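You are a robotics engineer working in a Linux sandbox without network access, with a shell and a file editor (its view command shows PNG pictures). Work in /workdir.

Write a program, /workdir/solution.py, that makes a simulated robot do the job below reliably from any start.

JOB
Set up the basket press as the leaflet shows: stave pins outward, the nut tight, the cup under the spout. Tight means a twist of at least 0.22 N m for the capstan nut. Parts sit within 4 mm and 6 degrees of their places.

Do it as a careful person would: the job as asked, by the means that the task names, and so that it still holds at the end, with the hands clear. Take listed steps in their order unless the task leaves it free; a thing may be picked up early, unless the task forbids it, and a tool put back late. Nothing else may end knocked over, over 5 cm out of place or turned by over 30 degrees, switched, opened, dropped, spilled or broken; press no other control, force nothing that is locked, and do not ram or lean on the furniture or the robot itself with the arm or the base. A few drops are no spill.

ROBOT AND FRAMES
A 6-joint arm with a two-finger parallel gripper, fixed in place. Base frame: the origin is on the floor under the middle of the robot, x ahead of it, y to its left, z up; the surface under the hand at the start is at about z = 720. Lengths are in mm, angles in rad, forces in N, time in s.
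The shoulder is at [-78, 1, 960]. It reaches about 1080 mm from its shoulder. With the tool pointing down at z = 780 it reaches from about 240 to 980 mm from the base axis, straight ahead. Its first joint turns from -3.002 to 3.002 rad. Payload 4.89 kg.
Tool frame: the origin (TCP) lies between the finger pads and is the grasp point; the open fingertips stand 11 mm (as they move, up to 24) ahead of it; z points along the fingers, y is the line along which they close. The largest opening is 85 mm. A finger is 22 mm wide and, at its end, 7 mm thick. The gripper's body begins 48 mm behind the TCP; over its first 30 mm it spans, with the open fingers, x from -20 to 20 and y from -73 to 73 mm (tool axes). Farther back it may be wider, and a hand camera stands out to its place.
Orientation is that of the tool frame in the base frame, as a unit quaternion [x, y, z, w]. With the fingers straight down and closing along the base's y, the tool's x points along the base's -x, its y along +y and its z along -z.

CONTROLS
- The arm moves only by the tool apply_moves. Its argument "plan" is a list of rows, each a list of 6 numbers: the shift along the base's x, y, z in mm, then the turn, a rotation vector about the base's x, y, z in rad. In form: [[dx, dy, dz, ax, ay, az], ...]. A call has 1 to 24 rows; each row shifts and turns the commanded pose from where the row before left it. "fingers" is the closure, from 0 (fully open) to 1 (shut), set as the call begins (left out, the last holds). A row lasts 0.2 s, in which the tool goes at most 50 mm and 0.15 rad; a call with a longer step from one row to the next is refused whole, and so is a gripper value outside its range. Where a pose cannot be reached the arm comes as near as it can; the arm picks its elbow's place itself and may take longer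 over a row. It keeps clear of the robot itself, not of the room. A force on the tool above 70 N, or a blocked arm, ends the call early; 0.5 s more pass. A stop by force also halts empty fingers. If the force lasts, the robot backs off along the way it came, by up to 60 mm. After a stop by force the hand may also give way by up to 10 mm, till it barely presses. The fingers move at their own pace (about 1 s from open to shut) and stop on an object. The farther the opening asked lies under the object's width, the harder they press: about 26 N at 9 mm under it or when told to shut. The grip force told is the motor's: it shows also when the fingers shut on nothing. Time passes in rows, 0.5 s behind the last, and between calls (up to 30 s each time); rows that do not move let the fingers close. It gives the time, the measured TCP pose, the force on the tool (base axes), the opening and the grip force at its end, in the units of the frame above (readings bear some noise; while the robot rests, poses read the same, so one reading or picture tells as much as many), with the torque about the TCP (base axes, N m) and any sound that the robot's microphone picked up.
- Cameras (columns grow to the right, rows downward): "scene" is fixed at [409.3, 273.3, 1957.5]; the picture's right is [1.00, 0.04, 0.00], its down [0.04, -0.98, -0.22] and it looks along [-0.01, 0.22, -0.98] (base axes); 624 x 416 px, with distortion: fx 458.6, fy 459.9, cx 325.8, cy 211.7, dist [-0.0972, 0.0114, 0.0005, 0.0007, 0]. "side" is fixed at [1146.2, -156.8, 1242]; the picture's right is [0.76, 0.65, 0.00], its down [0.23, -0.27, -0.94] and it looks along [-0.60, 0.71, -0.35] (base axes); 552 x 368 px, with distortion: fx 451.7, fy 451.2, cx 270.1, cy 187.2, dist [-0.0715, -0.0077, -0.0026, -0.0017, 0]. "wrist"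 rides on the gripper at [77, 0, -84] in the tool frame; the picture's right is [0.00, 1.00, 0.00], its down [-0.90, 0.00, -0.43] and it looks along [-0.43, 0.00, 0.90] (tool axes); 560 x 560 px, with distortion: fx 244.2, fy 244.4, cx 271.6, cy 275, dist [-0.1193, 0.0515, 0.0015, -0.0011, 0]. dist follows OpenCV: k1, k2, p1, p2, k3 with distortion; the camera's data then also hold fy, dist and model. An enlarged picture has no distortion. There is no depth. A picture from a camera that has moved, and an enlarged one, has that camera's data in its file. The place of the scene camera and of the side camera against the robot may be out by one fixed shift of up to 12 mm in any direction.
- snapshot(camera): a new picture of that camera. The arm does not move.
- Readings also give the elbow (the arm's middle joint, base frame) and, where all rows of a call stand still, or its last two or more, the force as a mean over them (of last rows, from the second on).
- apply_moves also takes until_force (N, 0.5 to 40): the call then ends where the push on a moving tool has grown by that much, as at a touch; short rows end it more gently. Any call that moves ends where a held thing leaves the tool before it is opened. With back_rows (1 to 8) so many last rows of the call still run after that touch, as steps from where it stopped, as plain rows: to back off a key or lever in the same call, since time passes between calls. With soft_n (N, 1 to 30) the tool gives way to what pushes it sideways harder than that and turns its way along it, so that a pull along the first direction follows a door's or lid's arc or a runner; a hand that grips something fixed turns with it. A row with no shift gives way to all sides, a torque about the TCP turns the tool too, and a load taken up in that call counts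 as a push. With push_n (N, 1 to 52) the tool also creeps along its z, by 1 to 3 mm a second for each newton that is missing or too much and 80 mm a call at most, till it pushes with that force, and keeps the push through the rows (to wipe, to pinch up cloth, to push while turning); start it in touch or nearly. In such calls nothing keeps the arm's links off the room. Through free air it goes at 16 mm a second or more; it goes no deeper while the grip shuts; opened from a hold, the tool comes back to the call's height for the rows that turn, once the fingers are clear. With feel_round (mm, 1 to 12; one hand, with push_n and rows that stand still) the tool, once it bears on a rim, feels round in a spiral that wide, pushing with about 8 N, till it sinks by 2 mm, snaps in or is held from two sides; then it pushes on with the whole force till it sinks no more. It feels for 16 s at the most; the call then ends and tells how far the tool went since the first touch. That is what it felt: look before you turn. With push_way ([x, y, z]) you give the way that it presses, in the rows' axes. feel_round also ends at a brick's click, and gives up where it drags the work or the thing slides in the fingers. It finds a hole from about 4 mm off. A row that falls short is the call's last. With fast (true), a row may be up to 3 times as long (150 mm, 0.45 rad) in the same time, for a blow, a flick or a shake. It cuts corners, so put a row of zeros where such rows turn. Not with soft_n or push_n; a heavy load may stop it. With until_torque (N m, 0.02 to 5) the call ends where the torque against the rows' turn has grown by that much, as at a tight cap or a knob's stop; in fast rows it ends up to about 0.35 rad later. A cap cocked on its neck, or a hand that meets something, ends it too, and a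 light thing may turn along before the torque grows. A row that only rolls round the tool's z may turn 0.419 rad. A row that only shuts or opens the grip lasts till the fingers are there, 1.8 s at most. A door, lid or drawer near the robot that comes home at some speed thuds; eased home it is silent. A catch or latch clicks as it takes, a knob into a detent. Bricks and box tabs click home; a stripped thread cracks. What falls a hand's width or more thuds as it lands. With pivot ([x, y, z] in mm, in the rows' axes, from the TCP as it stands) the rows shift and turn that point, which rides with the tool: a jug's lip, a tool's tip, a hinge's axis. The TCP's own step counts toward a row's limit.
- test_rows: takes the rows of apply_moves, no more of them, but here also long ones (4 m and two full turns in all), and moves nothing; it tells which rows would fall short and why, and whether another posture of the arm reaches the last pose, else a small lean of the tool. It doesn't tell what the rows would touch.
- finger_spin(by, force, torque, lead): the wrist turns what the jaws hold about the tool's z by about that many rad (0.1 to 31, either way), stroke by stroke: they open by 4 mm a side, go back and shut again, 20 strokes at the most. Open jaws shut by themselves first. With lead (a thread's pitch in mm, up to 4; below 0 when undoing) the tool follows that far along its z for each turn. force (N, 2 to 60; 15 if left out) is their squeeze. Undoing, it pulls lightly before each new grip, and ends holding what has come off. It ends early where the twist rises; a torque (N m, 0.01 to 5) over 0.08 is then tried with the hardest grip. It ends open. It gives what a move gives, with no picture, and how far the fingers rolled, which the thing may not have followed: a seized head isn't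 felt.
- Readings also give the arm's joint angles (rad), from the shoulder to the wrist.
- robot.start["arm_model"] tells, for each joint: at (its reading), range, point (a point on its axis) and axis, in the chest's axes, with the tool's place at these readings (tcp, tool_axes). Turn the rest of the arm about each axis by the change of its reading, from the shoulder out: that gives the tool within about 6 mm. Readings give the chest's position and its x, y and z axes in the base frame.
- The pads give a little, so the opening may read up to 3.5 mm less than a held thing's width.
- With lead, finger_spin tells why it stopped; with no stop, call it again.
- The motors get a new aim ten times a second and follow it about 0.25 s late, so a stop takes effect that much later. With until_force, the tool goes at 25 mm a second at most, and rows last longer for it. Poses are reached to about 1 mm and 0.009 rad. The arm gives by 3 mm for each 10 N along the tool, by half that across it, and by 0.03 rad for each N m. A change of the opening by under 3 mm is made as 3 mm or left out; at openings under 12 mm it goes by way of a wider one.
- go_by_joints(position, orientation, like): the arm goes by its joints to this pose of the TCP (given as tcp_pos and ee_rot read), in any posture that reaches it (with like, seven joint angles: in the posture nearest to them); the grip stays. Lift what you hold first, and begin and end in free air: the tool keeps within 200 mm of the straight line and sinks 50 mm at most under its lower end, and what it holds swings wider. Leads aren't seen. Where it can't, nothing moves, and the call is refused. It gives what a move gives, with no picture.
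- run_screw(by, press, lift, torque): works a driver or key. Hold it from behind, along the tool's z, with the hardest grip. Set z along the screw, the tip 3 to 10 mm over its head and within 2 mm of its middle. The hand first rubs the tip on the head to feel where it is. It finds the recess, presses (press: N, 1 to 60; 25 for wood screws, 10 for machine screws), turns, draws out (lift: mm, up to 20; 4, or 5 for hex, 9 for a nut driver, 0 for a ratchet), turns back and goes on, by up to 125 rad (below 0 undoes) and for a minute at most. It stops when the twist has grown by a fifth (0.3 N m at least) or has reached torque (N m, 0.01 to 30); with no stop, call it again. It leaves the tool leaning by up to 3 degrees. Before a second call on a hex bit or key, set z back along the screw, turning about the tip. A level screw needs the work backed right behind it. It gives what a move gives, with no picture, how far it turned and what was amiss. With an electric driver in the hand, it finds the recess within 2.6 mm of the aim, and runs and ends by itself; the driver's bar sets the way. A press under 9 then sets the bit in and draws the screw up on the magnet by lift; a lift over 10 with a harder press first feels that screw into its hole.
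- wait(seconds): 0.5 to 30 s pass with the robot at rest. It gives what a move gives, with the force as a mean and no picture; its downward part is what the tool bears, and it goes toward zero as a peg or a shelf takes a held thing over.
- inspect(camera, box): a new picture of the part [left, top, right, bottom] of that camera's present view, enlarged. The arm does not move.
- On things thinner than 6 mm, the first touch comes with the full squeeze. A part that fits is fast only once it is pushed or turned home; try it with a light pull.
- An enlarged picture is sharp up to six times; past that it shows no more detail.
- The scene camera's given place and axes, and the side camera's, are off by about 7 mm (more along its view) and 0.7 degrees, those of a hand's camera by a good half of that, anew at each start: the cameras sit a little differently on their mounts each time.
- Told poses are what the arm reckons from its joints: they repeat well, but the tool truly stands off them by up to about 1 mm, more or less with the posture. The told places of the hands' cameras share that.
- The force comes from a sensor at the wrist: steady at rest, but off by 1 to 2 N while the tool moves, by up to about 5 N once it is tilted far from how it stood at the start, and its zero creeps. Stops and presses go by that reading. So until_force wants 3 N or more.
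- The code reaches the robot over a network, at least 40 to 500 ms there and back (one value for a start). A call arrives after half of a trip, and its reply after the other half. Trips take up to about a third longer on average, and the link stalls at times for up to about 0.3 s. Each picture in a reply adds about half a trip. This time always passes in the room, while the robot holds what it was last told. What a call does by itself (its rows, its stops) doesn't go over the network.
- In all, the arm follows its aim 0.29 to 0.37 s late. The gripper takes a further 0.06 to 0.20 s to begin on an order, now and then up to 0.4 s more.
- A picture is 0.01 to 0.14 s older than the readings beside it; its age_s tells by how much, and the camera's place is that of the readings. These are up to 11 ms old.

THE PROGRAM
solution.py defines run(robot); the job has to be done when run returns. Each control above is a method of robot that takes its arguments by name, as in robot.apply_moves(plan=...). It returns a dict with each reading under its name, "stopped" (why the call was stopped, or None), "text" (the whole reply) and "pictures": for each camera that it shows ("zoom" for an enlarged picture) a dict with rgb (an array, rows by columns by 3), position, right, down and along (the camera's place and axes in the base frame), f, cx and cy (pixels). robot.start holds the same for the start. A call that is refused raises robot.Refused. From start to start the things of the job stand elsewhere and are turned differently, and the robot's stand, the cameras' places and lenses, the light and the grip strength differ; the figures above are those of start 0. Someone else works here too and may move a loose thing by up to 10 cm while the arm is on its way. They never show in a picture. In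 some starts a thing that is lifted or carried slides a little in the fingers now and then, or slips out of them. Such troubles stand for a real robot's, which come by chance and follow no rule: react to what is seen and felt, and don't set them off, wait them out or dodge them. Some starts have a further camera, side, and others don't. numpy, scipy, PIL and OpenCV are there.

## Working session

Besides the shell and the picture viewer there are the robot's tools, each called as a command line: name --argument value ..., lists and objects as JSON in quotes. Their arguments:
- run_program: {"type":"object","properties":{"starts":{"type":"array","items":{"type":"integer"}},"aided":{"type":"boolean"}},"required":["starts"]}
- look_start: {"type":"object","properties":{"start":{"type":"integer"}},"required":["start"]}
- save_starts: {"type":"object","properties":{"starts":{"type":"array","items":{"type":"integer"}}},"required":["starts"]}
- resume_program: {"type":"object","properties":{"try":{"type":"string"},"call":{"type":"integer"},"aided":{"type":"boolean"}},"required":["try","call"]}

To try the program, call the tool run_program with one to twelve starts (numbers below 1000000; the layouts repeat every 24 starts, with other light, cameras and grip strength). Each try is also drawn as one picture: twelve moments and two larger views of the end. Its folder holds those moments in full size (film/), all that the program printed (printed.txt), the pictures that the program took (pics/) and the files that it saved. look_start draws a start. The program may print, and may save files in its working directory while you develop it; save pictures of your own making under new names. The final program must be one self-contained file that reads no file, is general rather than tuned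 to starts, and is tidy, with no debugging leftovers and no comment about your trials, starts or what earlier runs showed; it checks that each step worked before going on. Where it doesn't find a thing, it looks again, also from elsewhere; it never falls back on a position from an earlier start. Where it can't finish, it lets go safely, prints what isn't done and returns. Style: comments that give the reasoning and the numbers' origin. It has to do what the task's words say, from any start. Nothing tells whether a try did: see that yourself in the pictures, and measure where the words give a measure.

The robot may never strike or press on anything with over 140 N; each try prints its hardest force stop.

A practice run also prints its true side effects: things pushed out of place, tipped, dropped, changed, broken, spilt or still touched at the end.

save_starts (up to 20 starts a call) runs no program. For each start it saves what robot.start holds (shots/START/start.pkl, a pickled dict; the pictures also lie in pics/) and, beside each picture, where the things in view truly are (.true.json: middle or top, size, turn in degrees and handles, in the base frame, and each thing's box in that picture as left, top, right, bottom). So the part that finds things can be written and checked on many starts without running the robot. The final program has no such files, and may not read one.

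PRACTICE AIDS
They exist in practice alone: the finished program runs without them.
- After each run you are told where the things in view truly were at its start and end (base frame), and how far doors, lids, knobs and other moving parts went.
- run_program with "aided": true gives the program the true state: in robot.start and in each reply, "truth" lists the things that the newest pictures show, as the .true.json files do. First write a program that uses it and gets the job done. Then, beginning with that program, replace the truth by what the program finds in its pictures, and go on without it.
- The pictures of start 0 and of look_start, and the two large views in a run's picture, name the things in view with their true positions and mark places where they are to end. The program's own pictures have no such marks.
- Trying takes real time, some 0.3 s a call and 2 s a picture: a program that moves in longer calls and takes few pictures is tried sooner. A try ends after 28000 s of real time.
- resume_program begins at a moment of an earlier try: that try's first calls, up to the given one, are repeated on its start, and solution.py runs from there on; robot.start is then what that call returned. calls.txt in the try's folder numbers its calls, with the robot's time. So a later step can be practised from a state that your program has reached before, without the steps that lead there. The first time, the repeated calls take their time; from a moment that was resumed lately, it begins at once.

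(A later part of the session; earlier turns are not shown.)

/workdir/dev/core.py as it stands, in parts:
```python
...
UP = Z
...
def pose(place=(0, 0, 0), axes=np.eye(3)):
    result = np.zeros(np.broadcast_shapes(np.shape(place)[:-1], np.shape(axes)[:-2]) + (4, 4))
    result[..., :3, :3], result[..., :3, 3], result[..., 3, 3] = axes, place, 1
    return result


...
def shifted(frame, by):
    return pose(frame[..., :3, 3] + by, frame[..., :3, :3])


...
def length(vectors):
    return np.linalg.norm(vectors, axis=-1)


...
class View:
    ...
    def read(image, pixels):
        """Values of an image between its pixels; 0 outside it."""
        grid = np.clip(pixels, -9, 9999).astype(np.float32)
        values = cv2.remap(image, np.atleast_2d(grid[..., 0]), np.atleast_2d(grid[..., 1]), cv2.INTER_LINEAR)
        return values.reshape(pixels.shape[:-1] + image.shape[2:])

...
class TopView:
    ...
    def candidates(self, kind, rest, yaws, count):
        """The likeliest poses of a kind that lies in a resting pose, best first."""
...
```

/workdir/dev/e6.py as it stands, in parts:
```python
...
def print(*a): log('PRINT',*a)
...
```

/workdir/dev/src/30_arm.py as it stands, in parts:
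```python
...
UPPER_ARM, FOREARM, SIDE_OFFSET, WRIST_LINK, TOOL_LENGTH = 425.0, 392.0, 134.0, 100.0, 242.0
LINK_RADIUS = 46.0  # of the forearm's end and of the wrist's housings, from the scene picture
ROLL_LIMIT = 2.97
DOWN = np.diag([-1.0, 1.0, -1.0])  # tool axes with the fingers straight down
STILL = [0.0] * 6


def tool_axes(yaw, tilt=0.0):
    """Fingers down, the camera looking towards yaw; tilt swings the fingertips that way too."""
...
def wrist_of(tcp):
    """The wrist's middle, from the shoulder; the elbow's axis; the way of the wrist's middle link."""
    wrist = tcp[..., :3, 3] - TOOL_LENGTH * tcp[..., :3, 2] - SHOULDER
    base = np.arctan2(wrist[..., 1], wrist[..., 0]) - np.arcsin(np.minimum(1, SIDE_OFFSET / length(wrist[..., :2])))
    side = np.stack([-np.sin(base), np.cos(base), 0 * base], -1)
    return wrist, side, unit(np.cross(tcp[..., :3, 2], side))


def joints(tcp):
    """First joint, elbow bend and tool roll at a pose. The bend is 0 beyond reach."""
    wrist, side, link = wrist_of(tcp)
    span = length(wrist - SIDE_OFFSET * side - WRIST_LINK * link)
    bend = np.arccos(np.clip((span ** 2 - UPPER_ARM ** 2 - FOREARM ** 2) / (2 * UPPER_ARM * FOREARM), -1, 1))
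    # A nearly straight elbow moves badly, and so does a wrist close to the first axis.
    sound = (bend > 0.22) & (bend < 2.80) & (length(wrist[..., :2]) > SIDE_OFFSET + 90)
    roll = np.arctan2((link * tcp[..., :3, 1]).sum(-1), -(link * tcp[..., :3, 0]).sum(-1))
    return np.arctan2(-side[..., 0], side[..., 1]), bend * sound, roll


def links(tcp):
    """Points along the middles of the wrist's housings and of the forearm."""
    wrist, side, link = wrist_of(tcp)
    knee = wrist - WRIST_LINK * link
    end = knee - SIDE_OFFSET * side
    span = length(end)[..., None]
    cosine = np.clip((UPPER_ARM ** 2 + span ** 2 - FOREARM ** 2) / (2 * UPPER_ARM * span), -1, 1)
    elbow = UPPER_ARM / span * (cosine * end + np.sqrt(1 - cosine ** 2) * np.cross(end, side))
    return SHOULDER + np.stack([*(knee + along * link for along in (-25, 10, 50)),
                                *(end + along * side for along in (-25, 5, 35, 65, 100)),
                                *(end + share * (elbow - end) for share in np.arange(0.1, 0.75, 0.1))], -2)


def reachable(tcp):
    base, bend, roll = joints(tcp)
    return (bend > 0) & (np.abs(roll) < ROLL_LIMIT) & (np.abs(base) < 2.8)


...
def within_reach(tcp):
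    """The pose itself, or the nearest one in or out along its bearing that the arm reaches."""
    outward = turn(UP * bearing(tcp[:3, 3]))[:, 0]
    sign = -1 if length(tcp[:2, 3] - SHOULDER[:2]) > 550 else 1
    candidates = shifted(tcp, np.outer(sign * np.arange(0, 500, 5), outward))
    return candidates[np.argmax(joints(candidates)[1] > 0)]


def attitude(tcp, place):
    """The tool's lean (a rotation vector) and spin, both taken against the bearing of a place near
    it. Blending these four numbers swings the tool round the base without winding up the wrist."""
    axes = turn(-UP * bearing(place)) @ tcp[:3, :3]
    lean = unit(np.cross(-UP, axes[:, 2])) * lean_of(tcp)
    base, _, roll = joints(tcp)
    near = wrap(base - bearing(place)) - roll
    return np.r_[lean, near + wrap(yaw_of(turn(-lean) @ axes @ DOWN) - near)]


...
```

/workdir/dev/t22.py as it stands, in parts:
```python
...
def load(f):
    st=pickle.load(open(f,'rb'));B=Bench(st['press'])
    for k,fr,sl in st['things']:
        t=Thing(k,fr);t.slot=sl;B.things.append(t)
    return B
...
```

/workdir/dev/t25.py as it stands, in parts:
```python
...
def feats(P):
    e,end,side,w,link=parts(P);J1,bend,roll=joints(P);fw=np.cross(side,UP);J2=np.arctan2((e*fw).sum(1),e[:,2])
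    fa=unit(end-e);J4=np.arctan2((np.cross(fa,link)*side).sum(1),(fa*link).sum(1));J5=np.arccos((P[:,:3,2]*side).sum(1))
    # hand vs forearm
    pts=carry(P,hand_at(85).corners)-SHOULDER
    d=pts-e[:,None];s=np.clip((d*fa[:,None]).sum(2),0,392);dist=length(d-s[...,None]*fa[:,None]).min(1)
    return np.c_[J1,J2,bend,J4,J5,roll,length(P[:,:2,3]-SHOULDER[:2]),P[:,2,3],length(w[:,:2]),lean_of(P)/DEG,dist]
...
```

```bash
cd /workdir/dev; tail -n +301 src/60_job.py; cat hooks.py e6.py build.py
```

```text
        others = self.bench.solids(self.load)[1:] + [(self.load.shape, self.arm.tcp @ self.held)]
        seen = refine(PRESS, press, [view], others, (0.7, 0.7, 0.3, 1e-6, 1e-6, 0.001), 1.5)
        return seen if length(seen[:3, 3] - press[:3, 3]) < 1.5 else press

    def lower(self, goal, depth=5.0):
        """Lower the part until it bears on something, at most to a depth under the goal;
        returns how far above the goal it is then."""
        stopped = self.arm.move(shifted(goal, -depth * UP) @ inverse(self.held), 2.0, until_force=4)
        self.check(stopped if "left the tool" in (stopped or "") else None)
        return self.load.middle[2] - carry(goal, self.load.shape.middle)[2]

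    def let_go(self, gap):
        self.arm.grasp(gap)
        self.load = None
        self.retreat()

    def set_down(self, goal):
        """Set the held part on the table. One that is turned over for that is looked at from all sides."""
        thing = self.load
        simple = tilt_of(goal) < 1 * DEG and tilt_of(thing.frame) < 25 * DEG
        self.carry_over(shifted(goal, 20 * UP))
        self.check_load()
        self.lower(goal, -18)  # a part that has swung in the fingers may touch down as early as this
        self.lower(goal, 8 if tilt_of(goal) < 1 * DEG else 1)
        self.let_go(self.grip.slack)
        thing.frame = goal
        if not (simple and self.locate(thing)):
            self.forget(thing)

    def drag(self, thing):
        """Draw a thing that the fingers can't get round into the clear, with their tips on top of it."""
        plan = plan_drag(self.bench, thing)
        if plan:
            tcp, shift = plan
            self.travel(shifted(tcp, LIFT * UP), 0)
            self.check(self.arm.move(shifted(tcp, 50 * UP)))
            self.check(self.arm.move(shifted(tcp, 6 * UP), until_force=5))
            thing.frame = shifted(thing.frame, shift)
            self.forget(thing)
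            if self.arm.move(shifted(tcp, -8 * UP), 2.0, until_force=4):
                count = int(length(shift) / 4) + 1
                self.arm.rows([[*shift / count, 0, 0, 0]] * count, push_n=6, push_way=[0, 0, -1])
            self.retreat()
        return bool(plan)

    def insert(self, slot):
        """Bring the held part to its place and seat it there."""
        thing, goal = self.load, self.bench.press @ slot
        outward, height, mouth, home, pokes = ENTRIES[thing.kind]
        if length(thing.middle - carry(goal, thing.shape.middle)) > 20:
            gate = gate_of(self.bench, thing.kind, goal)
            self.carry_over(gate)
            self.check_load()
            tcp = goal @ inverse(self.held)
            if strain(tcp) == np.inf or self.bench.room(tcp, self.grip.width, self.bench.solids(thing)) < 1:
                raise Trouble(f"the {thing.kind} has slid too far in the fingers")
            self.carry_to(gate, until_force=4)
            if outward:
                self.carry_to(shifted(goal, height * UP), until_force=4)
        self.carry_to(shifted(goal, (mouth + 7) * UP), until_force=4)
        self.check_load()
        goal, rim = self.local_press() @ slot, mouth
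        for poke in pokes:
            aim = goal @ pose((*poke, 0))
            self.carry_to(shifted(aim, (rim + 5) * UP), until_force=6)
            rest = self.lower(aim, -rim - 2.5)
            rest = self.lower(aim) if rest < rim + 3.5 else rest
            if rest < home:
                return
            rim = max(mouth, rest)
            self.carry_to(shifted(thing.frame, 4 * UP))
        raise Trouble(f"the {thing.kind} doesn't go down into its place")

    def place(self, slot):
        thing = self.load
        self.insert(slot)
        self.let_go(self.grip.slack + (8 if thing.kind == "cup" else 0))  # the cup widens towards its rim
        thing.frame = self.bench.press @ slot if thing.kind != "nut" else level(*thing.frame[:3, 3], yaw_of(thing.frame))
        if not self.locate(thing) or not self.bench.sits_in(thing, slot):
            self.forget(thing)
            raise Trouble(f"the {thing.kind} isn't seen in its place")
        thing.slot = slot

    def screw(self):
        """Run the nut down and tighten it. The fingers take its hub between its arms, so each
        new grip begins with a look."""
        nut = next(t for t in self.bench.things if t.kind == "nut")
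        arm, seat, opening = self.arm, self.bench.press @ nut.slot, 44
        if length((arm.tcp[:3, 3] - seat[:3, 3])[:2]) > 30 or lean_of(arm.tcp) > 5 * DEG:
            self.travel(within_reach(pose(seat[:3, 3] + 80 * UP, tool_axes(bearing(seat[:3, 3])))), opening)
        for _ in range(20):  # 10 mm of thread take 12 strokes of half a turn
            view, others = self.eyes.look_at(nut.shape, nut.frame, 25), self.bench.solids(nut)
            frame = sweep(nut.shape, level(*seat[:2, 3], nut.frame[2, 3]), [view], 0, 1, np.arange(0, 180, 3) * DEG, others)
            nut.frame = refine(nut.shape, frame, [view], others, (0.5, 0.5, 5, 1e-6, 1e-6, 0.3))
            if likeness("nut", nut.frame, [view], others) < 0.3:
                self.forget(nut)
                raise Trouble("the nut isn't seen on the spindle")
            # The pads sit firmest a sixteenth of a turn clockwise from square to the arms, where the hub
            # is narrowest. Should they slip from there, they come up against the arms and drive those.
            place = (*seat[:2, 3], nut.frame[2, 3] + 11 + tip_reach(30))
            tcps = pose(place, tool_axes(yaw_of(nut.frame) + np.array([-22.5, 157.5]) * DEG))
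            tcp = tcps[np.argmin(np.where(reachable(tcps), joints(tcps)[2], np.inf))]
            self.check(arm.follow(arc(arm.tcp, shifted(tcp, 30 * UP), 0), opening))
            self.check(arm.move(shifted(tcp, 5 * UP), until_force=5))
            self.approach(tcp)
            tight = self.stroke(nut, 0.2 if nut.frame[2, 3] - seat[2, 3] > 2.5 else 0.08)
            arm.grasp(opening)
            self.check(arm.move(shifted(arm.tcp, 40 * UP), 10))
            if tight:
                if nut.frame[2, 3] - seat[2, 3] > 4:
                    raise GiveUp("the nut binds before it reaches the disc")
                self.tight = True
                return
        raise GiveUp("the nut doesn't get tight")

    def twist(self):
        """The torque about the vertical, as the mean of four readings; one alone is off by 0.02 N m."""
        return np.mean([self.arm.note(self.robot.wait(seconds=0.5))["torque"][2] for _ in range(4)])

    def stroke(self, nut, pace):
        """Grip the nut and turn it clockwise as far as the wrist goes, by pace in each row; True once it is tight."""
        arm, zero, careful = self.arm, self.twist(), 0
        arm.grasp(0)
        for _ in range(70):
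            roll = joints(arm.tcp)[2]
            if roll > ROLL_LIMIT - 0.13:
                break
            # A stop takes effect 0.3 s late, and leaves no twist to read. So after one, the nut is
            # turned in steps of 0.04 rad, which add 0.05 N m each once it bears on the disc.
            count, step, options = (2, 0.02, {}) if careful else (22, pace, {"until_torque": 0.13})
            step = min(step, (ROLL_LIMIT - 0.1 - roll) / count)
            stopped = arm.rows([[0, 0, -PITCH * step / (2 * np.pi), 0, 0, -step]] * count + [STILL] * 2, **options)
            careful = 20 if stopped else max(0, careful - 1)
            nut.frame = shifted(nut.frame, -PITCH * (joints(arm.tcp)[2] - roll) / (2 * np.pi) * UP)
            if arm.torque[2] - zero > TIGHT - 0.03 and self.twist() - zero > TIGHT:
                return True
        return False

    # ---- the steps

    def move_aside(self, thing, goals=None):
        plan = plan_aside(self.bench, thing, goals)
        if plan:
            self.pick(thing, plan[0])
            self.set_down(plan[1])
        return bool(plan)

    def transfer(self, things, goals):
        plan = things and plan_transfer(self.bench, things, goals)
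        if plan:
            self.pick(*plan[:2])
            self.place(inverse(self.bench.press) @ plan[2])
        return bool(plan)

    def advance(self, kind):
        """Put one part of a kind in its place, or make that easier."""
        bench = self.bench
        things, goals = bench.loose(kind), [bench.press @ slot for slot in bench.open_slots(kind)]
        # What has fallen into the press comes out first, from the top down; then what has fallen elsewhere.
        fallen = sorted((t for t in bench.loose() if bench.astray(t) or t.kind == kind and not t.standing), key=lambda t: -t.middle[2])
        for thing in fallen:
            if thing.kind == kind and tilt_of(thing.frame) < 25 * DEG and self.transfer([thing], goals):
                return
            if self.move_aside(thing, goals if thing.kind == kind else None) or bench.astray(thing) and self.drag(thing):
                return
        standing = [t for t in things if t.standing]
        if self.transfer(standing, goals) or any(self.move_aside(thing, goals) for thing in standing):
            return
        # It can't be taken as it lies: draw it into the clear, or clear away a neighbour.
        apart = {t: length(t.middle - things[0].middle) - t.shape.radius for t in bench.loose() if t is not things[0]}
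        neighbours = [t for t in sorted(apart, key=apart.get) if apart[t] < 90]
        ways = [functools.partial(self.drag, things[0])] + [functools.partial(self.move_aside, t) for t in neighbours[:2]]
        self.stuck += 1  # each time, another way comes first
        if not any(ways[(self.stuck + k) % len(ways)]() for k in range(len(ways))):
            self.doubts.append(things[0].middle)
            raise Trouble(f"no way is found to take the {kind}")

    def recover(self):
        """Get the hand empty and clear, and look at whatever may have been upset."""
        if self.load:
            self.carry_to(shifted(self.load.frame, 6 * UP), 3)
            self.check_load()
            held = Grip(self.load.shape, inverse(self.held), self.grip.width, 0, False, 8)
            plan = plan_aside(self.bench, self.load, held=held)
            if not plan:
                raise GiveUp(f"no place is found to set the {self.load.kind} down")
            self.set_down(plan[1])
        while self.doubts:
            point = self.doubts.pop()
            self.doubts = [p for p in self.doubts if length((p - point)[:2]) > 80]
            self.review(point)

    def finished(self):
        """Look the press over from all sides; False if the cup has to be set again."""
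        bench = self.bench
        views = self.views_round(bench.press[:3, 3] + 120 * UP, 170)
        for thing in bench.things:
            if thing.kind in ("stave", "hoop", "block", "cup"):  # the rest is hidden, or held by the spindle
                others = bench.solids(thing)
                thing.frame = refine(thing.shape, thing.frame, views, others, (2, 2, 2, 0.02, 0.02, 0.05))
                if not bench.sits_in(thing, thing.slot, 4, 6 * DEG) or likeness(thing.kind, thing.frame, views, others) < 0.15:
                    if thing.kind != "cup":
                        raise GiveUp(f"a {thing.kind} is off its place under the tight nut")
                    self.forget(thing)
                    return False
        return True

    def work(self):
        """Take the leaflet's steps in their order, each as often as it needs."""
        self.find_press()
        self.survey_bench()
        self.carry_on()

    def carry_on(self):
        searches, most, idle = 0, 0, 0
        while idle < 30:  # a fallen part takes up to four steps: out of the press, on its side, upright, into place
            seated = sum(t.slot is not None for t in self.bench.things)
            most, idle = max(most, seated), 0 if seated > most else idle + 1
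            try:
                self.recover()
                lost = next((kind for kind in ORDER if self.bench.missing(kind)), None)
                kind = next((kind for kind in ORDER if self.bench.open_slots(kind)), None)
                if lost:
                    searches += 1
                    if searches > 6:
                        raise GiveUp(f"a {lost} isn't found")
                    self.search(lost)
                elif kind in ("cup", None) and not self.tight:
                    self.screw()
                elif kind:
                    self.advance(kind)
                elif self.finished():
                    return
            except Trouble as trouble:
                print(f"Trying again: {trouble}.")
        raise GiveUp("too many steps have failed")

    def stand_clear(self):
        """Lower whatever is in the hand till it bears on something, let go, and rise."""
        arm = self.arm
        if self.load:
            arm.move(shifted(arm.tcp, (TABLE - arm.tcp[2, 3]) * UP), 5, until_force=4)
            arm.grasp(self.grip.slack)
        arm.move(shifted(arm.tcp, 30 * way_in(arm.tcp)), 6)
        arm.move(within_reach(shifted(arm.tcp, max(0, SAFE + 60 - arm.tcp[2, 3]) * UP)), 30)

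    def left_to_do(self):
        kinds = [kind for kind in ORDER if not self.bench or self.bench.open_slots(kind)]
        return [f"place the {kind}" + "s" * (COUNTS[kind] > 1) for kind in kinds] + ["tighten the nut"] * (not self.tight)


def run(robot):
    job = Job(robot)
    try:
        job.work()
        print("The press is set up.")
    except (GiveUp, Trouble, robot.Refused) as reason:
        job.stand_clear()
        print(f"Stopped: {reason}. Not done: {', '.join(job.left_to_do()) or 'to put that right'}.")
import pickle as _pk, time as _time, builtins as _bi, traceback as _tb
np.set_printoptions(suppress=True,precision=2,linewidth=220)
_LOG=open('log.txt','a');_T0=_time.time();_JOB=[None];_N=[0]
def log(*a): _bi.print('[%4d]'%(_time.time()-_T0),*a,file=_LOG,flush=True)
def _wrap(owner,name,after=None,before=None):
    f=getattr(owner,name) if owner else globals()[name]
    def g(*a,**k):
        s=before(*a,**k) if before else None
        r=f(*a,**k)
        if after: after(r,s,*a,**k)
        return r
    setattr(owner,name,g) if owner else globals().__setitem__(name,g)
def _d(A,B): return np.r_[(inverse(A)@B)[:3,3],Rotation.from_matrix((inverse(A)@B)[:3,:3]).as_rotvec()/DEG]
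def _draw(view,items,tag):
    im=view.raw.copy()
    for shape,frame,col in items:
        o=Outline(view,shape,frame)
        for q in view.project(carry(frame,o.points)): cv2.circle(im,tuple(np.int32(q*16).tolist()),12,col,-1,cv2.LINE_AA,4)
    _N[0]+=1;cv2.imwrite('v%03d_%s.jpg'%(_N[0],tag),im[...,::-1]);return 'v%03d'%_N[0]
_wrap(Job,'__init__',lambda r,s,j,*a:_JOB.__setitem__(0,j))
def _rows(r,s,arm,plan,gap=None,**k):
    r=arm.reply
    extra=[l for l in r['text'].split('\n') if l.split(':')[0] not in('t','tcp_pos','ee_rot','force','mean force','torque','finger_gap','grip_force','joint angles','elbow','chest position','chest axes') and not l.startswith('joints allow') and l.strip()]
    if r['stopped'] or k.get('push_n') or k.get('until_torque') or gap==0 or 'sound' in r['text'] or 'leant' in r['text']:
        log('     rows t=%.0f'%r['t'],len(plan),gap,k,'->',carry(inverse(_JOB[0].bench.press),arm.tcp[:3,3]) if _JOB[0].bench else arm.tcp[:3,3],'F',arm.force,'T',np.round(arm.torque,3).tolist(),'gap',arm.gap,' | '.join(extra).replace('the force on the tool changed by as much as was asked; the commanded pose now lies on the row\'s line, as far along as the tool got','touch')[:260])
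_wrap(Arm,'rows',_rows)
def _P(p): return carry(inverse(_JOB[0].bench.press),p)
def _fit(r,s,kind,frame,views,*a,**k):
    if len(views)==1: log('   fit',kind,'moved',_d(frame,r[0]),'score %.2f'%r[1],_draw(views[0],[(SHAPES[kind],r[0],(0,255,0))],kind))
    elif _DET[0]>1: log('   cand',kind,_P(carry(r[0],SHAPES[kind].middle)),'score %.2f'%r[1])
_wrap(None,'fit',_fit)
_DET=[0];_LAST=[None]
_wrap(Eyes,'look',lambda r,s,*a,**k:_LAST.__setitem__(0,r))
def _cl(r,s,j):
    d=_d(s,j.held);t=j.arm.tcp
    log('   load','SLID' if length(d[:3])>1.2 else 'ok',d,_draw(_LAST[0],[(j.load.shape,t@j.seen,(0,255,0))],'held'))
_wrap(Job,'check_load',_cl,lambda j:j.held)
_wrap(Job,'local_press',lambda r,s,j:log('   press',_d(j.bench.press,r)[:3]))
_wrap(Job,'lower',lambda r,s,j,*a:log('   lower %.1f'%r,'F',j.arm.force))
_wrap(Job,'find_press',lambda r,s,j:log('press',j.bench.press[:3,3],yaw_of(j.bench.press)))
_wrap(None,'spot_tray',lambda r,s,*a:log('  tray',r))
_wrap(None,'calibrate',lambda r,s,v,f:log('  calib',r[2],edge_support(PRESS,r[0],v)))
def _fp(r,s,j):
    _DET[0]=2;log('found',{k:sum(t.kind==k for t in j.bench.things) for k in COUNTS if j.bench.missing(k)},len(j.bench.things))
_wrap(Job,'survey_bench',_fp)
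_wrap(Job,'pick',None,lambda j,t,g:log('PICK',t.kind,_P(t.middle),'tilt %.0f lean %.0f'%(tilt_of(t.frame)/DEG,lean_of(t.frame@g.local)/DEG),'pad',carry(g.local,[0,0,tip_reach(g.width)-10]),'w',g.width,g.wide,'call',_CALLS[0]))
_wrap(Job,'insert',None,lambda j,s:log('  INSERT',s[:3,3],round(yaw_of(s)/DEG),'call',_CALLS[0]))
_wrap(Job,'set_down',None,lambda j,g:log('  SETDOWN',(inverse(j.bench.press)@g)[:3,3],'tilt %.0f'%(tilt_of(g)/DEG),'call',_CALLS[0]))
_wrap(Job,'stroke',lambda r,s,j,nut,pace:log('   stroke',r,_d(j.bench.press,nut.frame)))
_wrap(Job,'twist',lambda r,s,j:log('   twist %.3f'%r,'gap',j.arm.gap))
_wrap(Terrain,'route',lambda r,s,*a:r is None and log('   NOROUTE'))
def _save(j,name):
    _pk.dump(dict(call=_CALLS[0],press=j.bench.press,mount=j.eyes.mount,blue=j.eyes.blue,doubts=j.doubts,tight=j.tight,things=[(t.kind,t.frame,t.slot) for t in j.bench.things]),open('state_%s.pkl'%name,'wb'))
def _state(j,kind):
    log('STEP',kind,'call',_CALLS[0],'t',j.arm.reply['t']);_save(j,'%04d_%s'%(_CALLS[0],kind))
_wrap(Job,'advance',None,_state)
_wrap(Job,'screw',None,lambda j:_state(j,'screw'))
_wrap(Job,'finished',lambda r,s,j:log('FINAL',r,[(t.kind,np.round(_d(j.bench.press@t.slot,t.frame),1).tolist()) for t in j.bench.things if t.slot is not None and t.kind in('block','hoop','cup')]),lambda j:_state(j,'final'))
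_wrap(Job,'drag',lambda r,s,j,t:log('DRAG',t.kind,r))
_wrap(None,'seek',lambda r,s,kind,views,*a:log('   seek',kind,_P(carry(r[0],SHAPES[kind].middle)),'tilt %.0f score %.2f'%(tilt_of(r[0])/DEG,r[1]),_draw(views[-1],[(SHAPES[kind],r[0],(0,255,0))],'seek')))
_wrap(Job,'take_stock',lambda r,s,*a:r and log('   doubted',[(t.kind,_P(t.middle).round().tolist(),round(sc,2)) for sc,t in r]))
def _review(j,point):
    log('REVIEW',_P(point),'call',_CALLS[0]);d=j.doubts;j.doubts=d+[point];_save(j,'%04d_review'%_CALLS[0]);j.doubts=d
_wrap(Job,'review',None,_review)
_wrap(Job,'search',None,lambda j,*a:(log('SEARCH','call',_CALLS[0]),_save(j,'%04d_search'%_CALLS[0])))
def _dump(j,views,name,**more):
    _pk.dump(dict(more,truth=list(_TRUTH),press=j.bench.press,things=[(t.kind,t.frame,t.slot) for t in j.bench.things],views=[{k:x for k,x in v.__dict__.items() if k not in('rgb','hue','grain','hand_triangles')} for v in views]),open(name,'wb'))
def print(*a): log('PRINT',*a)
_CALLS=[0];_TRUTH=[];_LIMIT=[5400]
class _Count:
    def __init__(s,r):
        s.r=r;s.start=r.start;s.Refused=r.Refused;s.extra=0
        if 'wrist' not in (r.start.get('pictures') or {}): s.start=dict(r.start,pictures=r.snapshot(camera='wrist')['pictures']);_CALLS[0]+=1
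    def __getattr__(s,n):
        f=getattr(s.r,n)
        def g(**k):
            if _time.time()-_T0>_LIMIT[0]: raise RuntimeError('dev time guard')
            _CALLS[0]+=1;r=f(**k)
            for t in r.get('truth') or []: _TRUTH.append(t)
            return r
        return g
def _restore(j,st):
    j.bench=Bench(np.array(st['press']));j.eyes.mount=np.array(st['mount']);j.eyes.blue=np.array(st['blue']);_CALLS[0]+=st['call'];_DET[0]=2
    j.tight=st.get('tight',False);j.doubts=[np.array(p) for p in st.get('doubts',[])]
    for k,f,sl in st['things']:
        t=Thing(k,np.array(f));t.slot=None if sl is None else np.array(sl);j.bench.things.append(t)
def run(robot):
    j=Job(_Count(robot))
    try:
        if '_STATE' in globals(): _restore(j,_STATE);j.carry_on()
        else: j.work()
        log('DONE')
    except GiveUp as e: log('GAVE UP',e)
    except Exception: log(_tb.format_exc())
import sys,glob,pickle
import numpy as np
src=''.join(open(f).read() for f in sorted(glob.glob('/workdir/dev/src/*.py')))
open('/workdir/dev/core.py','w').write(src)
def plain(v):
    if isinstance(v,np.ndarray): return v.tolist()
    if isinstance(v,dict): return {k:plain(x) for k,x in v.items()}
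    if isinstance(v,(list,tuple)): return [plain(x) for x in v]
    if isinstance(v,np.generic): return v.item()
    return v
for f in sys.argv[1:]:
    if f.endswith('.pkl'):
        st=plain(pickle.load(open(f,'rb')));print('call',st['call']);src+='\n\n_STATE=%r\n'%st
    elif '=' in f: src+='\n'+f+'\n'
    else: src+='\n\n'+open('/workdir/dev/'+f).read()
open('/workdir/solution.py','w').write(src.rstrip('\n')+'\n')
```

```bash
cd /workdir/dev; cat t25.py; ls -la /tmp/body.pkl; cat t22.py; cat sumlog.sh; cat t8.py; cat t21.py; free -m; nproc
```

```text
from t22 import *
B,O,bd=pickle.load(open('/tmp/body.pkl','rb'))
def parts(tcp):
    wrist, side, link = wrist_of(tcp)
    knee = wrist - WRIST_LINK * link
    end = knee - SIDE_OFFSET * side
    span = length(end)[..., None]
    cosine = np.clip((UPPER_ARM ** 2 + span ** 2 - FOREARM ** 2) / (2 * UPPER_ARM * span), -1, 1)
    elbow = UPPER_ARM / span * (cosine * end + np.sqrt(1 - cosine ** 2) * np.cross(end, side))
    return elbow,end,side,wrist,link
def feats(P):
    e,end,side,w,link=parts(P);J1,bend,roll=joints(P);fw=np.cross(side,UP);J2=np.arctan2((e*fw).sum(1),e[:,2])
    fa=unit(end-e);J4=np.arctan2((np.cross(fa,link)*side).sum(1),(fa*link).sum(1));J5=np.arccos((P[:,:3,2]*side).sum(1))
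    # hand vs forearm
    pts=carry(P,hand_at(85).corners)-SHOULDER
    d=pts-e[:,None];s=np.clip((d*fa[:,None]).sum(2),0,392);dist=length(d-s[...,None]*fa[:,None]).min(1)
    return np.c_[J1,J2,bend,J4,J5,roll,length(P[:,:2,3]-SHOULDER[:2]),P[:,2,3],length(w[:,:2]),lean_of(P)/DEG,dist]
F=feats(B);G=feats(O)
known=(F[:,0]<-1.83)|((F[:,0]>.4)&(F[:,1]<np.interp(F[:,0],[.4,.55,.8,1.2,2.05],[-.6,-.4,-.27,-.26,.04])))
print('J1 J2 bend J4 J5 roll r z rw lean dist');R=F[~known];print(R[np.argsort(R[:,3])])
print('ok pct');print(np.percentile(G,[0,.1,1,50,99,99.9,100],axis=0))
print(F[F[:,0]<-1.8][:,0].max())
-rw-r--r-- 1 agent agent 1266401 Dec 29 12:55 /tmp/body.pkl
import sys,pickle,time
from core import *
np.set_printoptions(suppress=True,precision=2,linewidth=200)
def load(f):
    st=pickle.load(open(f,'rb'));B=Bench(st['press'])
    for k,fr,sl in st['things']:
        t=Thing(k,fr);t.slot=sl;B.things.append(t)
    return B
if __name__=='__main__':
  for f,kind in (('../runs/019_start3/state_0076_bag.pkl','bag'),('../runs/019_start1/state_0511_block.pkl','block')):
    B=load(f);P=B.press
    print(f,'press',P[:3,3],yaw_of(P)/DEG,'r',length(P[:2,3]-SHOULDER[:2]))
    for t in B.things:
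        if t.kind==kind: print(' ',t.kind,(inverse(P)@t.frame)[:3,3],yaw_of(inverse(P)@t.frame)/DEG,t.slot is not None)
    things=B.loose(kind);goals=[P@s for s in B.open_slots(kind)]
    options=[g for g in grips(kind) if g.fits]
    places=grip_costs(goals,options);picks=grip_costs([t.frame for t in things],options)
    gates=np.array([shifted(gate_of(B,kind,g),40*UP) for g in goals])
    print(' finite places',np.isfinite(places).sum(1),'picks',np.isfinite(picks).sum(1))
    rows=[]
    for k,g in enumerate(goals):
        for j,gr in enumerate(options):
            if np.isfinite(places[k,j]) and gr.sound and gr.wide-gr.width>10:
                tcp=g@gr.local
                rows.append((min(B.room(shifted(tcp,b*way_in(tcp)),gr.slack,B.solids(*things)) for b in (0,20,50)),reachable(gates[k]@gr.local),lean_of(tcp)/DEG,places[k,j],picks[0,j],*gr.local[:3,3],gr.width))
    rows=np.array(rows,float);rows=rows[np.argsort(-rows[:,0])]
    print(len(rows));print(rows[:12])
#!/bin/bash
for d in "$@"; do echo "== $d"; grep -a "PRINT\|REVIEW\|SEARCH\|GAVE\|DONE\|FINAL\|DRAG\|NOROUTE\|Error\|seek\|doubted\|SETDOWN\|SLID\|found" $d/log.txt | cut -c1-${W:-170} | head -${N:-30}; grep -a twist $d/log.txt | tail -2 | tr '\n' ' '; echo; done
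from sv import *
import time
GT=pickle.load(open('gt.pkl','rb'))
DRAW='-d' in sys.argv
for s in [int(a) for a in sys.argv[1:] if a.isdigit()]:
    P,V=load(s)
    B=Bench(P);B.things=[Thing(k,T) for k,T in GT[s]]+[Thing('rack',P@level(-280,y)) for y in (-20.3,84.7)]
    out=[];t00=time.time();im=mosaic(P,[v for t,v in V if t=='survey']) if DRAW else None
    def route(t,gr,g,tag):
        t0=time.time()
        held=inverse(gr.local)
        part=carry(held,np.r_[t.shape.hull,thinned(t.shape.cloud,8.0)])
        w=Terrain(B,t).route(shifted(t.frame@gr.local,8*UP),g@gr.local,part,hand_at(round(gr.width)).skin)
        if w is None: out.append('%s NOROUTE'%tag);return
        w=np.array(w);m=carry(w,[carry(held,t.shape.middle)])[:,0];low=carry(w,part)[...,2].min(1)-TABLE
        if DRAW:
            print(tag,'rows',len(paced(list(w),25)),'low max %.0f mean %.0f'%(low.max(),low.mean()),'lean %.0f %.0f'%(lean_of(w[0])/DEG,lean_of(w[-1])/DEG),'%.1fs'%(time.time()-t0))
            for q,l in zip(carry(inverse(P),m),low): cv2.circle(im,(int(q[0]+800)//2,int(480-q[1])//2),1,(255,int(255-min(255,l*1.5)),0),-1)
    for kind in ORDER:
        free=list(slots(kind))
        while free:
            t0=time.time();goals=[P@T for sl in free for T in sl]
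            r=plan_transfer(B,B.loose(kind),goals)
            if time.time()-t0>8: out.append('%s slow %.0f'%(kind,time.time()-t0))
            if r is None:
                for t in B.loose(kind):
                    r=plan_aside(B,t,goals)
                    if r: out.append('%s aside(r%d tilt%d w%d %.0fs)'%(kind,length(t.middle[:2]-SHOULDER[:2]),lean_of(t.frame@r[0].local)/DEG,r[0].width,time.time()-t0));route(t,r[0],shifted(r[1],20*UP),kind);t.frame=r[1];break
                if r: continue
                t=B.loose(kind)[0];g=goals[0];out.append('%s STUCK r=%d %s %.0fs'%(kind,length(t.middle[:2]-SHOULDER[:2]),carry(inverse(P),t.middle).round(),time.time()-t0))
            else:
                t,gr,g=r
                o,h=ENTRIES[kind][:2]
                route(t,gr,shifted(g,o*unit((carry(g,t.shape.middle)-P[:3,3])*(1,1,0))+h*UP),kind)
            t.frame=g;t.slot=1;free=[sl for sl in free if not any(np.allclose(P@T,g) for T in sl)]
    print(s,out,'%.0fs'%(time.time()-t00),flush=True)
    if DRAW: sheet([cv2.resize(im,None,fx=1.5,fy=1.5)],'/tmp/a.png',1)
from sv import *
import core,inspect
src=inspect.getsource(Terrain.route).replace("        return list(tcps) if reachable(tcps).all() else None","""        r=reachable(tcps)
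        if not r.all():
            b,bend,roll=joints(tcps);i=np.flatnonzero(~r)
            print('  bad',len(i),'of',len(r),'idx',i[0],i[-1],'bend0',(bend[i]==0).sum(),'roll',np.abs(roll[i]).max().round(2),'rolls',roll[[0,-1]],'z',(tcps[i,2,3]-TABLE).min().round(),(tcps[i,2,3]-TABLE).max().round(),'at',carry(inverse(self.press),tcps[i[len(i)//2],:3,3]).round(),'start',carry(inverse(self.press),start[:3,3]).round(),'lean',(lean_of(tcps[[0,-1]])/DEG).round(),'r',length(tcps[i[len(i)//2],:2,3]-SHOULDER[:2]).round())
        return list(tcps) if reachable(tcps).all() else None""")
import textwrap
exec(textwrap.dedent(src),core.__dict__);Terrain.route=core.route
exec(open('t8.py').read().split('\n',1)[1])
               total        used        free      shared  buff/cache   available
Mem:            3984         354        3598          13         272        3630
Swap:              0           0           0
2
```

```bash
cd /workdir/dev; cp -r src src_020; python3 - <<'E'
import re
p='src/30_arm.py';s=open(p).read()
old=s[s.index('def joints(tcp):'):s.index('def links(tcp):')]
new='''def joints(tcp):
    """First joint, elbow bend and tool roll at a pose. The bend is 0 where the arm can't go."""
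    wrist, side, link = wrist_of(tcp)
    end = wrist - SIDE_OFFSET * side - WRIST_LINK * link
    span, base = length(end), np.arctan2(-side[..., 0], side[..., 1])
    bend = np.arccos(np.clip((span ** 2 - UPPER_ARM ** 2 - FOREARM ** 2) / (2 * UPPER_ARM * FOREARM), -1, 1))
    stoop = np.arctan2((end * np.cross(side, UP)).sum(-1), end[..., 2]) - np.arctan2(
        FOREARM * np.sin(bend), UPPER_ARM + FOREARM * np.cos(bend))
    # A nearly straight elbow moves badly, and so does a wrist close to the first axis.
    sound = (bend > 0.22) & (bend < 2.62) & (length(wrist[..., :2]) > SIDE_OFFSET + 90)
    sound &= (base > BASE_LIMITS[0]) & (base < BASE_LIMITS[1]) & (stoop > np.interp(base, *LEAST_STOOP))
    roll = np.arctan2((link * tcp[..., :3, 1]).sum(-1), -(link * tcp[..., :3, 0]).sum(-1))
    return base, bend * sound, roll


'''
s=s.replace(old,new)
s=s.replace('''ROLL_LIMIT = 2.97
''','''ROLL_LIMIT = 2.97
# The arm keeps clear of the robot's body. As test_rows tells, that bounds the first joint and,
# against that joint, how far the upper arm must lean forward.
BASE_LIMITS = (-1.83, 2.05)
LEAST_STOOP = ((0.3, 0.55, 0.8, 1.2, 2.05), (-0.8, -0.3, -0.24, -0.23, 0.07))
''')
s=s.replace('''    base, bend, roll = joints(tcp)
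    return (bend > 0) & (np.abs(roll) < ROLL_LIMIT) & (np.abs(base) < 2.8)
''','''    _, bend, roll = joints(tcp)
    return (bend > 0) & (np.abs(roll) < ROLL_LIMIT)
''')
old=s[s.index('    sign = -1 if length(tcp[:2, 3]'):s.index('def attitude')]
new='''    candidates = shifted(tcp, np.outer(sorted(range(-500, 500, 5), key=abs), outward))
    return candidates[np.argmax(joints(candidates)[1] > 0)]


'''
s=s.replace(old,new)
open(p,'w').write(s)
E
python3 build.py >/dev/null; cat > t26.py <<'E'
from t22 import *
B,O,bd=pickle.load(open('/tmp/body.pkl','rb'))
print(len(B),len(O),'bad still allowed',(joints(B)[1]>0).sum(),'ok now forbidden',(joints(O)[1]==0).sum())
exec(open('t25.py').read().split('\n',2)[2].split('F=feats')[0])
R=feats(B[joints(B)[1]>0]);print('J1 J2 bend J4 J5 roll r z rw lean dist');print(R)
E
python3 t26.py; cat e12.py | head -50
```

```text
282 9118 bad still allowed 2 ok now forbidden 228
J1 J2 bend J4 J5 roll r z rw lean dist
[[ -1.35   0.01   2.59  -0.84   1.91  -1.22 265.11 805.28 331.84  22.45 111.46]
 [ -0.22  -0.79   2.43   0.18   1.32  -1.92 232.7  979.79 229.36  20.23 116.45]]
def run(robot):
    import re
    arm=Arm(robot);rng=np.random.default_rng(1);data=[]
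    for b0 in ((-85,-70,-45,-10) if arm.tcp[1,3]<0 else (105,85,60,30)):
      top=pose((60+640*np.cos(b0*DEG),640*np.sin(b0*DEG),1060),tool_axes(b0*DEG))
      assert not arm.follow(arc(arm.tcp,top,1060),until_force=10);log(b0,arm.tcp[:3,3],top[:3,3])
      for n in range(130):
            b=(b0+rng.uniform(-35,35))*DEG;r=rng.uniform(200,900) if rng.random()<.5 else rng.uniform(200,450);z=rng.uniform(740,1200)
            axes=turn(rng.normal(0,.25,3)*(1,1,0))@tool_axes(b+rng.uniform(-1.5,1.5))
            goal=pose((60+r*np.cos(b),r*np.sin(b),z),axes)
            mid=pose((*arm.tcp[:2,3],z),arm.tcp[:3,:3]) if rng.random()<.5 else arm.tcp
            way=line(arm.tcp,mid,200)+line(mid,goal,200,.6)
            rows=[np.r_[q[:3,3]-p[:3,3],turn_between(p,q)].tolist() for p,q in zip([arm.tcp]+way,way)]
            try: t=robot.test_rows(plan=rows)['text']
            except robot.Refused as e: t='REF '+str(e)
            data.append((np.array([arm.tcp]+way),t))
    _pk.dump(data,open('body.pkl','wb'))
```

```bash
cd /workdir/runs; for s in 16 12; do echo == $s; grep -a -n -A14 "PICK hoop" 020_start$s/log.txt | cut -c1-210 | head -48; done; grep -a -h -A3 "PICK bag" 0{19,20}*/log.txt | grep -a -o "w [0-9.]* \|gap [0-9.]*" | tr '\n' ' '
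```

```text
== 16
268:[1575] PICK hoop [399.34  77.3    9.1 ] tilt 0 lean 30 pad [52.33 56.57 17.2 ] w 2.5 18.5 call 651
269-[1579]    fit hoop moved [-0.25 -0.84  0.   -0.    0.    0.02] score 0.72 v071
270-[1585]      rows t=1415 3 0 {} -> [322.83  65.71  30.1 ] F [ 0.43 -0.26  0.39] T [0.22, 0.1, 0.03] gap 2.8 
271-[1588]   SETDOWN [-550.   65.    0.] tilt 0 call 659
272-[1605]    load SLID [-1.06  0.66  0.18 -0.09  0.1  -0.9 ] v072
273-[1607]    lower 17.6 F [ 0.8 -0.8 -2.2]
274-[1611]      rows t=1435 13 None {'until_force': 4} -> [-611.85   17.66   30.2 ] F [ 0.9 -0.7 -2.2] T [0.08, 0.27, 0.06] gap 2.8 stopped in row 12: touch
275-[1611]    lower -0.1 F [ 0.9 -0.7 -2.2]
276-[1616]    fit hoop moved [-0.06  0.41  0.    0.    0.   -0.19] score 0.63 v073
277-[1616] STEP hoop call 669 t 1440.2
278:[1616] PICK hoop [-550.05   64.59    9.1 ] tilt 0 lean 0 pad [-91.   0.  12.] w 12.4 28.4 call 669
279-[1621]    fit hoop moved [ 0.87  0.33  0.    0.   -0.   -0.53] score 0.63 v074
280-[1628]      rows t=1457 3 0 {} -> [-463.13   39.28   27.2 ] F [ 0.74 -1.17  0.16] T [0.31, 0.24, 0.04] gap 14.0 
281-[1631]   INSERT [  0.    0.  144.2] 0 call 678
282-[1642]      rows t=1468 13 None {} -> [-135.31   57.02  263.1 ] F [-1.4  4.2  0.3] T [0.49, 0.07, 0.01] gap 16.8 stops so far: 1, the hardest at 99 N | stopped in row 12: the force on the tool passed its li
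283-[1642] PRINT Trying again: the hoop has left the fingers.
284-[1642] REVIEW [-45.18  47.93 241.32] call 680
285-[1672]    doubted [('stave', [40.0, 54.0, 121.0], np.float64(0.21))]
286-[1679]    seek stave [ 41.5   56.06 121.11] tilt 4 score 0.63 v075
287-[1690]    seek hoop [-168.72  146.94   19.26] tilt 8 score 0.63 v076
288-[1690] STEP hoop call 695 t 1500.0
289:[1690] PICK hoop [-168.72  146.94   19.26] tilt 8 lean 6 pad [-91.   0.  12.] w 12.4 28.4 call 695
290-[1708]      rows t=1531 3 0 {} -> [-173.78   55.64   45.3 ] F [ 0.67 -1.3   0.48] T [0.02, 0.26, -0.01] gap 14.0 stops so far: 1, the hardest at 99 N
291-[1711]   INSERT [  0.    0.  144.2] 0 call 702
292-[1720]    load SLID [ 1.81  0.35  0.   -0.01  0.91  0.03] v077
293-[1725]    load ok [-0.    0.29  0.   -0.   -0.    0.02] v078
294-[1726]    press [ 0.22  0.19 -0.17]
295-[1729]    lower 28.1 F [ 0.6 -1.  -2.5]
296-[1731]      rows t=1547 17 None {'until_force': 4} -> [-95.11  -0.07 189.6 ] F [ 0.6 -0.8 -1.3] T [0.19, 0.17, -0.02] gap 14.0 stops so far: 1, the hardest at 99 N | stopped in row 7: touch
297-[1731]    lower 21.7 F [ 0.6 -0.8 -1.3]
298-[1735]    lower 27.5 F [ 0.6 -1.1 -2.2]
299-[1740]      rows t=1555 17 None {'until_force': 4} -> [-94.55  -0.63 170.  ] F [ 0.9 -0.6 -1.9] T [0.2, 0.3, -0.01] gap 14.0 stops so far: 1, the hardest at 99 N | stopped in row 17: touch
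300-[1740]    lower 1.0 F [ 0.9 -0.6 -1.9]
301-[1744]    fit hoop moved [-0.2  -0.45  0.   -0.    0.   -0.08] score 0.79 v079
302-[1744] STEP plate call 719 t 1559.5
303-[1746] PICK plate [ 276.18 -119.26   14.05] tilt 0 lean 15 pad [20.78 28.15 26.9 ] w 15.5 31.5 call 719
== 12
169:[ 852] PICK hoop [452.99  77.32   9.1 ] tilt 0 lean 22 pad [-93.3    0.    17.54] w 12.4 28.4 call 348
170-[ 856]    fit hoop moved [1.   0.04 0.   0.   0.   0.32] score 0.55 v049
171-[ 863]      rows t=605 3 0 {} -> [448.07 -20.16  30.8 ] F [ 0.22 -0.43  0.79] T [0.13, 0.1, 0.02] gap 14.1 
172-[ 865]   INSERT [  0.    0.  144.2] 180 call 356
173-[ 874]      rows t=614 5 None {} -> [107.48  22.48 268.7 ] F [2.7 1.1 4.9] T [0.12, -0.38, -0.03] gap 14.4 stops so far: 1, the hardest at 83 N | stopped in row 5: the force on the tool passed its limit at 
174-[ 874] PRINT Trying again: the hand met something on its way.
175-[ 878]    load SLID [-12.36   0.21 -31.52  -0.08  20.99  -0.02] v050
176-[ 878]   SETDOWN [-550.   20.    0.] tilt 0 call 360
177-[ 886]      rows t=621 24 None {} -> [-209.43   11.55  158.  ] F [ 0.6 -0.5  0.5] T [0.1, 0.09, 0.04] gap 0.0 stops so far: 1, the hardest at 83 N | stopped in row 20: the held thing left the tool; the comm
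178-[ 886] PRINT Trying again: the hoop has left the fingers.
179-[ 886] REVIEW [-251.5    76.49   87.86] call 361
180-[ 921]    seek hoop [-277.29   68.29   71.49] tilt 59 score 0.10 v051
181-[ 921] REVIEW [107.48  22.48 268.7 ] call 376
182-[ 954]    doubted [('stave', [0.0, -67.0, 121.0], np.float64(0.14)), ('stave', [-0.0, 67.0, 121.0], np.float64(0.11)), ('plate', [234.0, 134.0, 14.0], np.float64(0.0))]
183-[ 959]    seek stave [ 81.89 116.19  14.25] tilt 90 score 0.37 v052
--
241:[1288] PICK hoop [-53.33  -3.05 138.48] tilt 36 lean 36 pad [91.  0. 12.] w 12.4 28.4 call 480
242-[1307]      rows t=937 3 None {'until_force': 5} -> [-135.82   14.81  117.4 ] F [ 0.6  0.8 -0.3] T [-0.01, 0.11, -0.05] gap 28.5 stops so far: 1, the hardest at 83 N | stopped in row 3: touch
243-[1307] PRINT Trying again: the hand met something on its way.
244-[1307] REVIEW [-135.82   14.81  117.4 ] call 483
245-[1331] STEP stave call 497 t 960.4
246:[1332] PICK hoop [-53.    -3.18 138.12] tilt 37 lean 37 pad [91.  0. 12.] w 12.4 28.4 call 497
247-[1339]      rows t=972 3 None {'until_force': 5} -> [-136.25   13.82  117.4 ] F [ 0.7  1.7 -1.1] T [-0.15, 0.12, -0.08] gap 27.9 stops so far: 1, the hardest at 83 N | stopped in row 3: touch
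248-[1339] PRINT Trying again: the hand met something on its way.
249-[1339] REVIEW [-136.25   13.82  117.4 ] call 500
250-[1360] STEP stave call 514 t 995.2
251:[1361] PICK hoop [-53.05  -3.19 138.08] tilt 37 lean 37 pad [91.  0. 12.] w 12.4 28.4 call 514
252-[1368]      rows t=1007 3 None {'until_force': 5} -> [-136.6    14.31  117.  ] F [ 1.4  0.1 -1. ] T [-0.04, 0.17, -0.08] gap 28.5 stops so far: 1, the hardest at 83 N | stopped in row 3: touch
253-[1368] PRINT Trying again: the hand met something on its way.
254-[1368] REVIEW [-136.6    14.31  117.  ] call 517
255-[1389] STEP stave call 531 t 1030.6
256:[1389] PICK hoop [-53.08  -3.25 138.04] tilt 36 lean 36 pad [91.  0. 12.] w 12.4 28.4 call 531
257-[1397]      rows t=1042 3 None {'until_force': 5} -> [-135.68   14.52  117.6 ] F [ 0.9  1.6 -0.4] T [-0.09, 0.14, -0.05] gap 28.5 stops so far: 1, the hardest at 83 N | stopped in row 3: touch
258-[1397] PRINT Trying again: the hand met something on its way.
259-[1397] REVIEW [-135.68   14.52  117.6 ] call 534
260-[1418] STEP stave call 548 t 1065.4
261:[1419] PICK hoop [-53.1   -3.25 138.13] tilt 37 lean 37 pad [91.  0. 12.] w 12.4 28.4 call 548
262-[1426]      rows t=1077 3 None {'until_force': 5} -> [-136.11   14.24  117.5 ] F [ 0.8  0.8 -0.1] T [-0.01, 0.17, -0.08] gap 28.5 stops so far: 1, the hardest at 83 N | stopped in row 3: touch
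263-[1426] PRINT Trying again: the hand met something on its way.
264-[1426] REVIEW [-136.11   14.24  117.5 ] call 551
265-[1447] STEP stave call 565 t 1100.4
266:[1448] PICK hoop [-53.07  -3.32 138.14] tilt 37 lean 37 pad [91.  0. 12.] w 12.4 28.4 call 565
267-[1455]      rows t=1112 3 None {'until_force': 5} -> [-135.47   13.6   117.9 ] F [ 1.4  0.8 -0.5] T [-0.01, 0.21, -0.13] gap 28.8 stops so far: 1, the hardest at 83 N | stopped in row 3: touch
268-[1455] PRINT Trying again: the hand met something on its way.
269-[1455] REVIEW [-135.47   13.6   117.9 ] call 568
270-[1475] STEP stave call 582 t 1135.2
271:[1475] PICK hoop [-52.89  -3.35 137.98] tilt 37 lean 37 pad [91.  0. 12.] w 12.4 28.4 call 582
272-[1483]      rows t=1147 3 None {'until_force': 5} -> [-135.05   14.59  118.  ] F [0.9 1.3 0.3] T [0.03, 0.16, -0.05] gap 27.9 stops so far: 1, the hardest at 83 N | stopped in row 3: touch
w 42  gap 42.9 w 47.6  gap 47.4 w 42  gap 42.9 w 47.6  gap 47.4 w 47.6  gap 47.2 w 47.6  gap 47.2 w 47.6  gap 47.2 w 48  gap 48.8 w 48  gap 48.8 w 48  gap 48.8 w 48  gap 48.8 w 48  gap 49.1 w 48  gap 48.8 w 48  gap 48.8 w 48  gap 48.8 w 48  gap 48.8 w 48  gap 48.8 w 48  gap 48.8 w 48  gap 48.8 w 48  gap 48.8 w 48  gap 48.8 w 48  gap 48.8 w 48  gap 48.8 w 48  gap 48.8 w 48  gap 48.8 w 48  gap 49.1 w 48  gap 48.8 w 48  gap 49.1 w 48  gap 48.8 w 48  gap 48.8 w 48  gap 48.8 w 48  gap 48.8 w 48  gap 48.8 w 48  gap 48.8 w 48  gap 48.8 w 48  w 47.6  gap 47.1 w 47.6  gap 47.1 w 47.6  gap 47.2 w 47.6  gap 47.2 w 47.6  gap 47.6 w 47.6  gap 47.3 w 47.6  gap 47.3 w 42  gap 50.3 w 47.6  gap 47.7 w 45  gap 44.8 w 47.6  gap 47.7 w 47.6  gap 47.5 w 47.6  gap 47.2 w 47.6  gap 47.7 w 47.6  gap 47.7 w 47.6  gap 47.6 w 47.6  gap 47.6 w 47.6  gap 48.1 w 47.6  gap 47.6 w 47.6  gap 47.3 w 47.6  gap 47.2 w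 47.6  gap 47.5 w 47.6  gap 47.2 w 47.6  gap 47.6 w 47.6  gap 47.5 w 47.6  gap 47.5 w 47.6  gap 47.6 w 47.6  gap 0.0 w 47.6  gap 46.3 w 47.6  gap 47.6 w 47.6  gap 47.5 w 47.6  gap 47.5 w 47.6  gap 47.5 w 46.8  gap 50.4 w 46.8  gap 53.2 w 46.8  gap 49.9 w 46.8  gap 52.8 w 46.8  gap 51.3 w 46.8  gap 51.3 w 46.8  gap 24.0 w 46.8  gap 51.9 w 46.8  gap 51.9 w 46.8  gap 53.7 w 46.8  gap 51.9 w 46.8  gap 51.9 w 46.8  gap 51.9 w 46.8  gap 51.9 w 46.8  gap 0.0 w 46.8  gap 50.4 w 46.8  gap 0.0 w 46.8  gap 51.3 w 46.8  gap 0.0 w 46.8  gap 52.8 w 46.8  gap 51.3 w 46.8  gap 14.7 w 46.8  gap 51.3 w 46.8  gap 51.3 w 46.8  gap 49.9 w 46.8  gap 51.7 w 46.8  gap 52.4 w 46.8  gap 51.3 w 46.8  gap 51.3 
```

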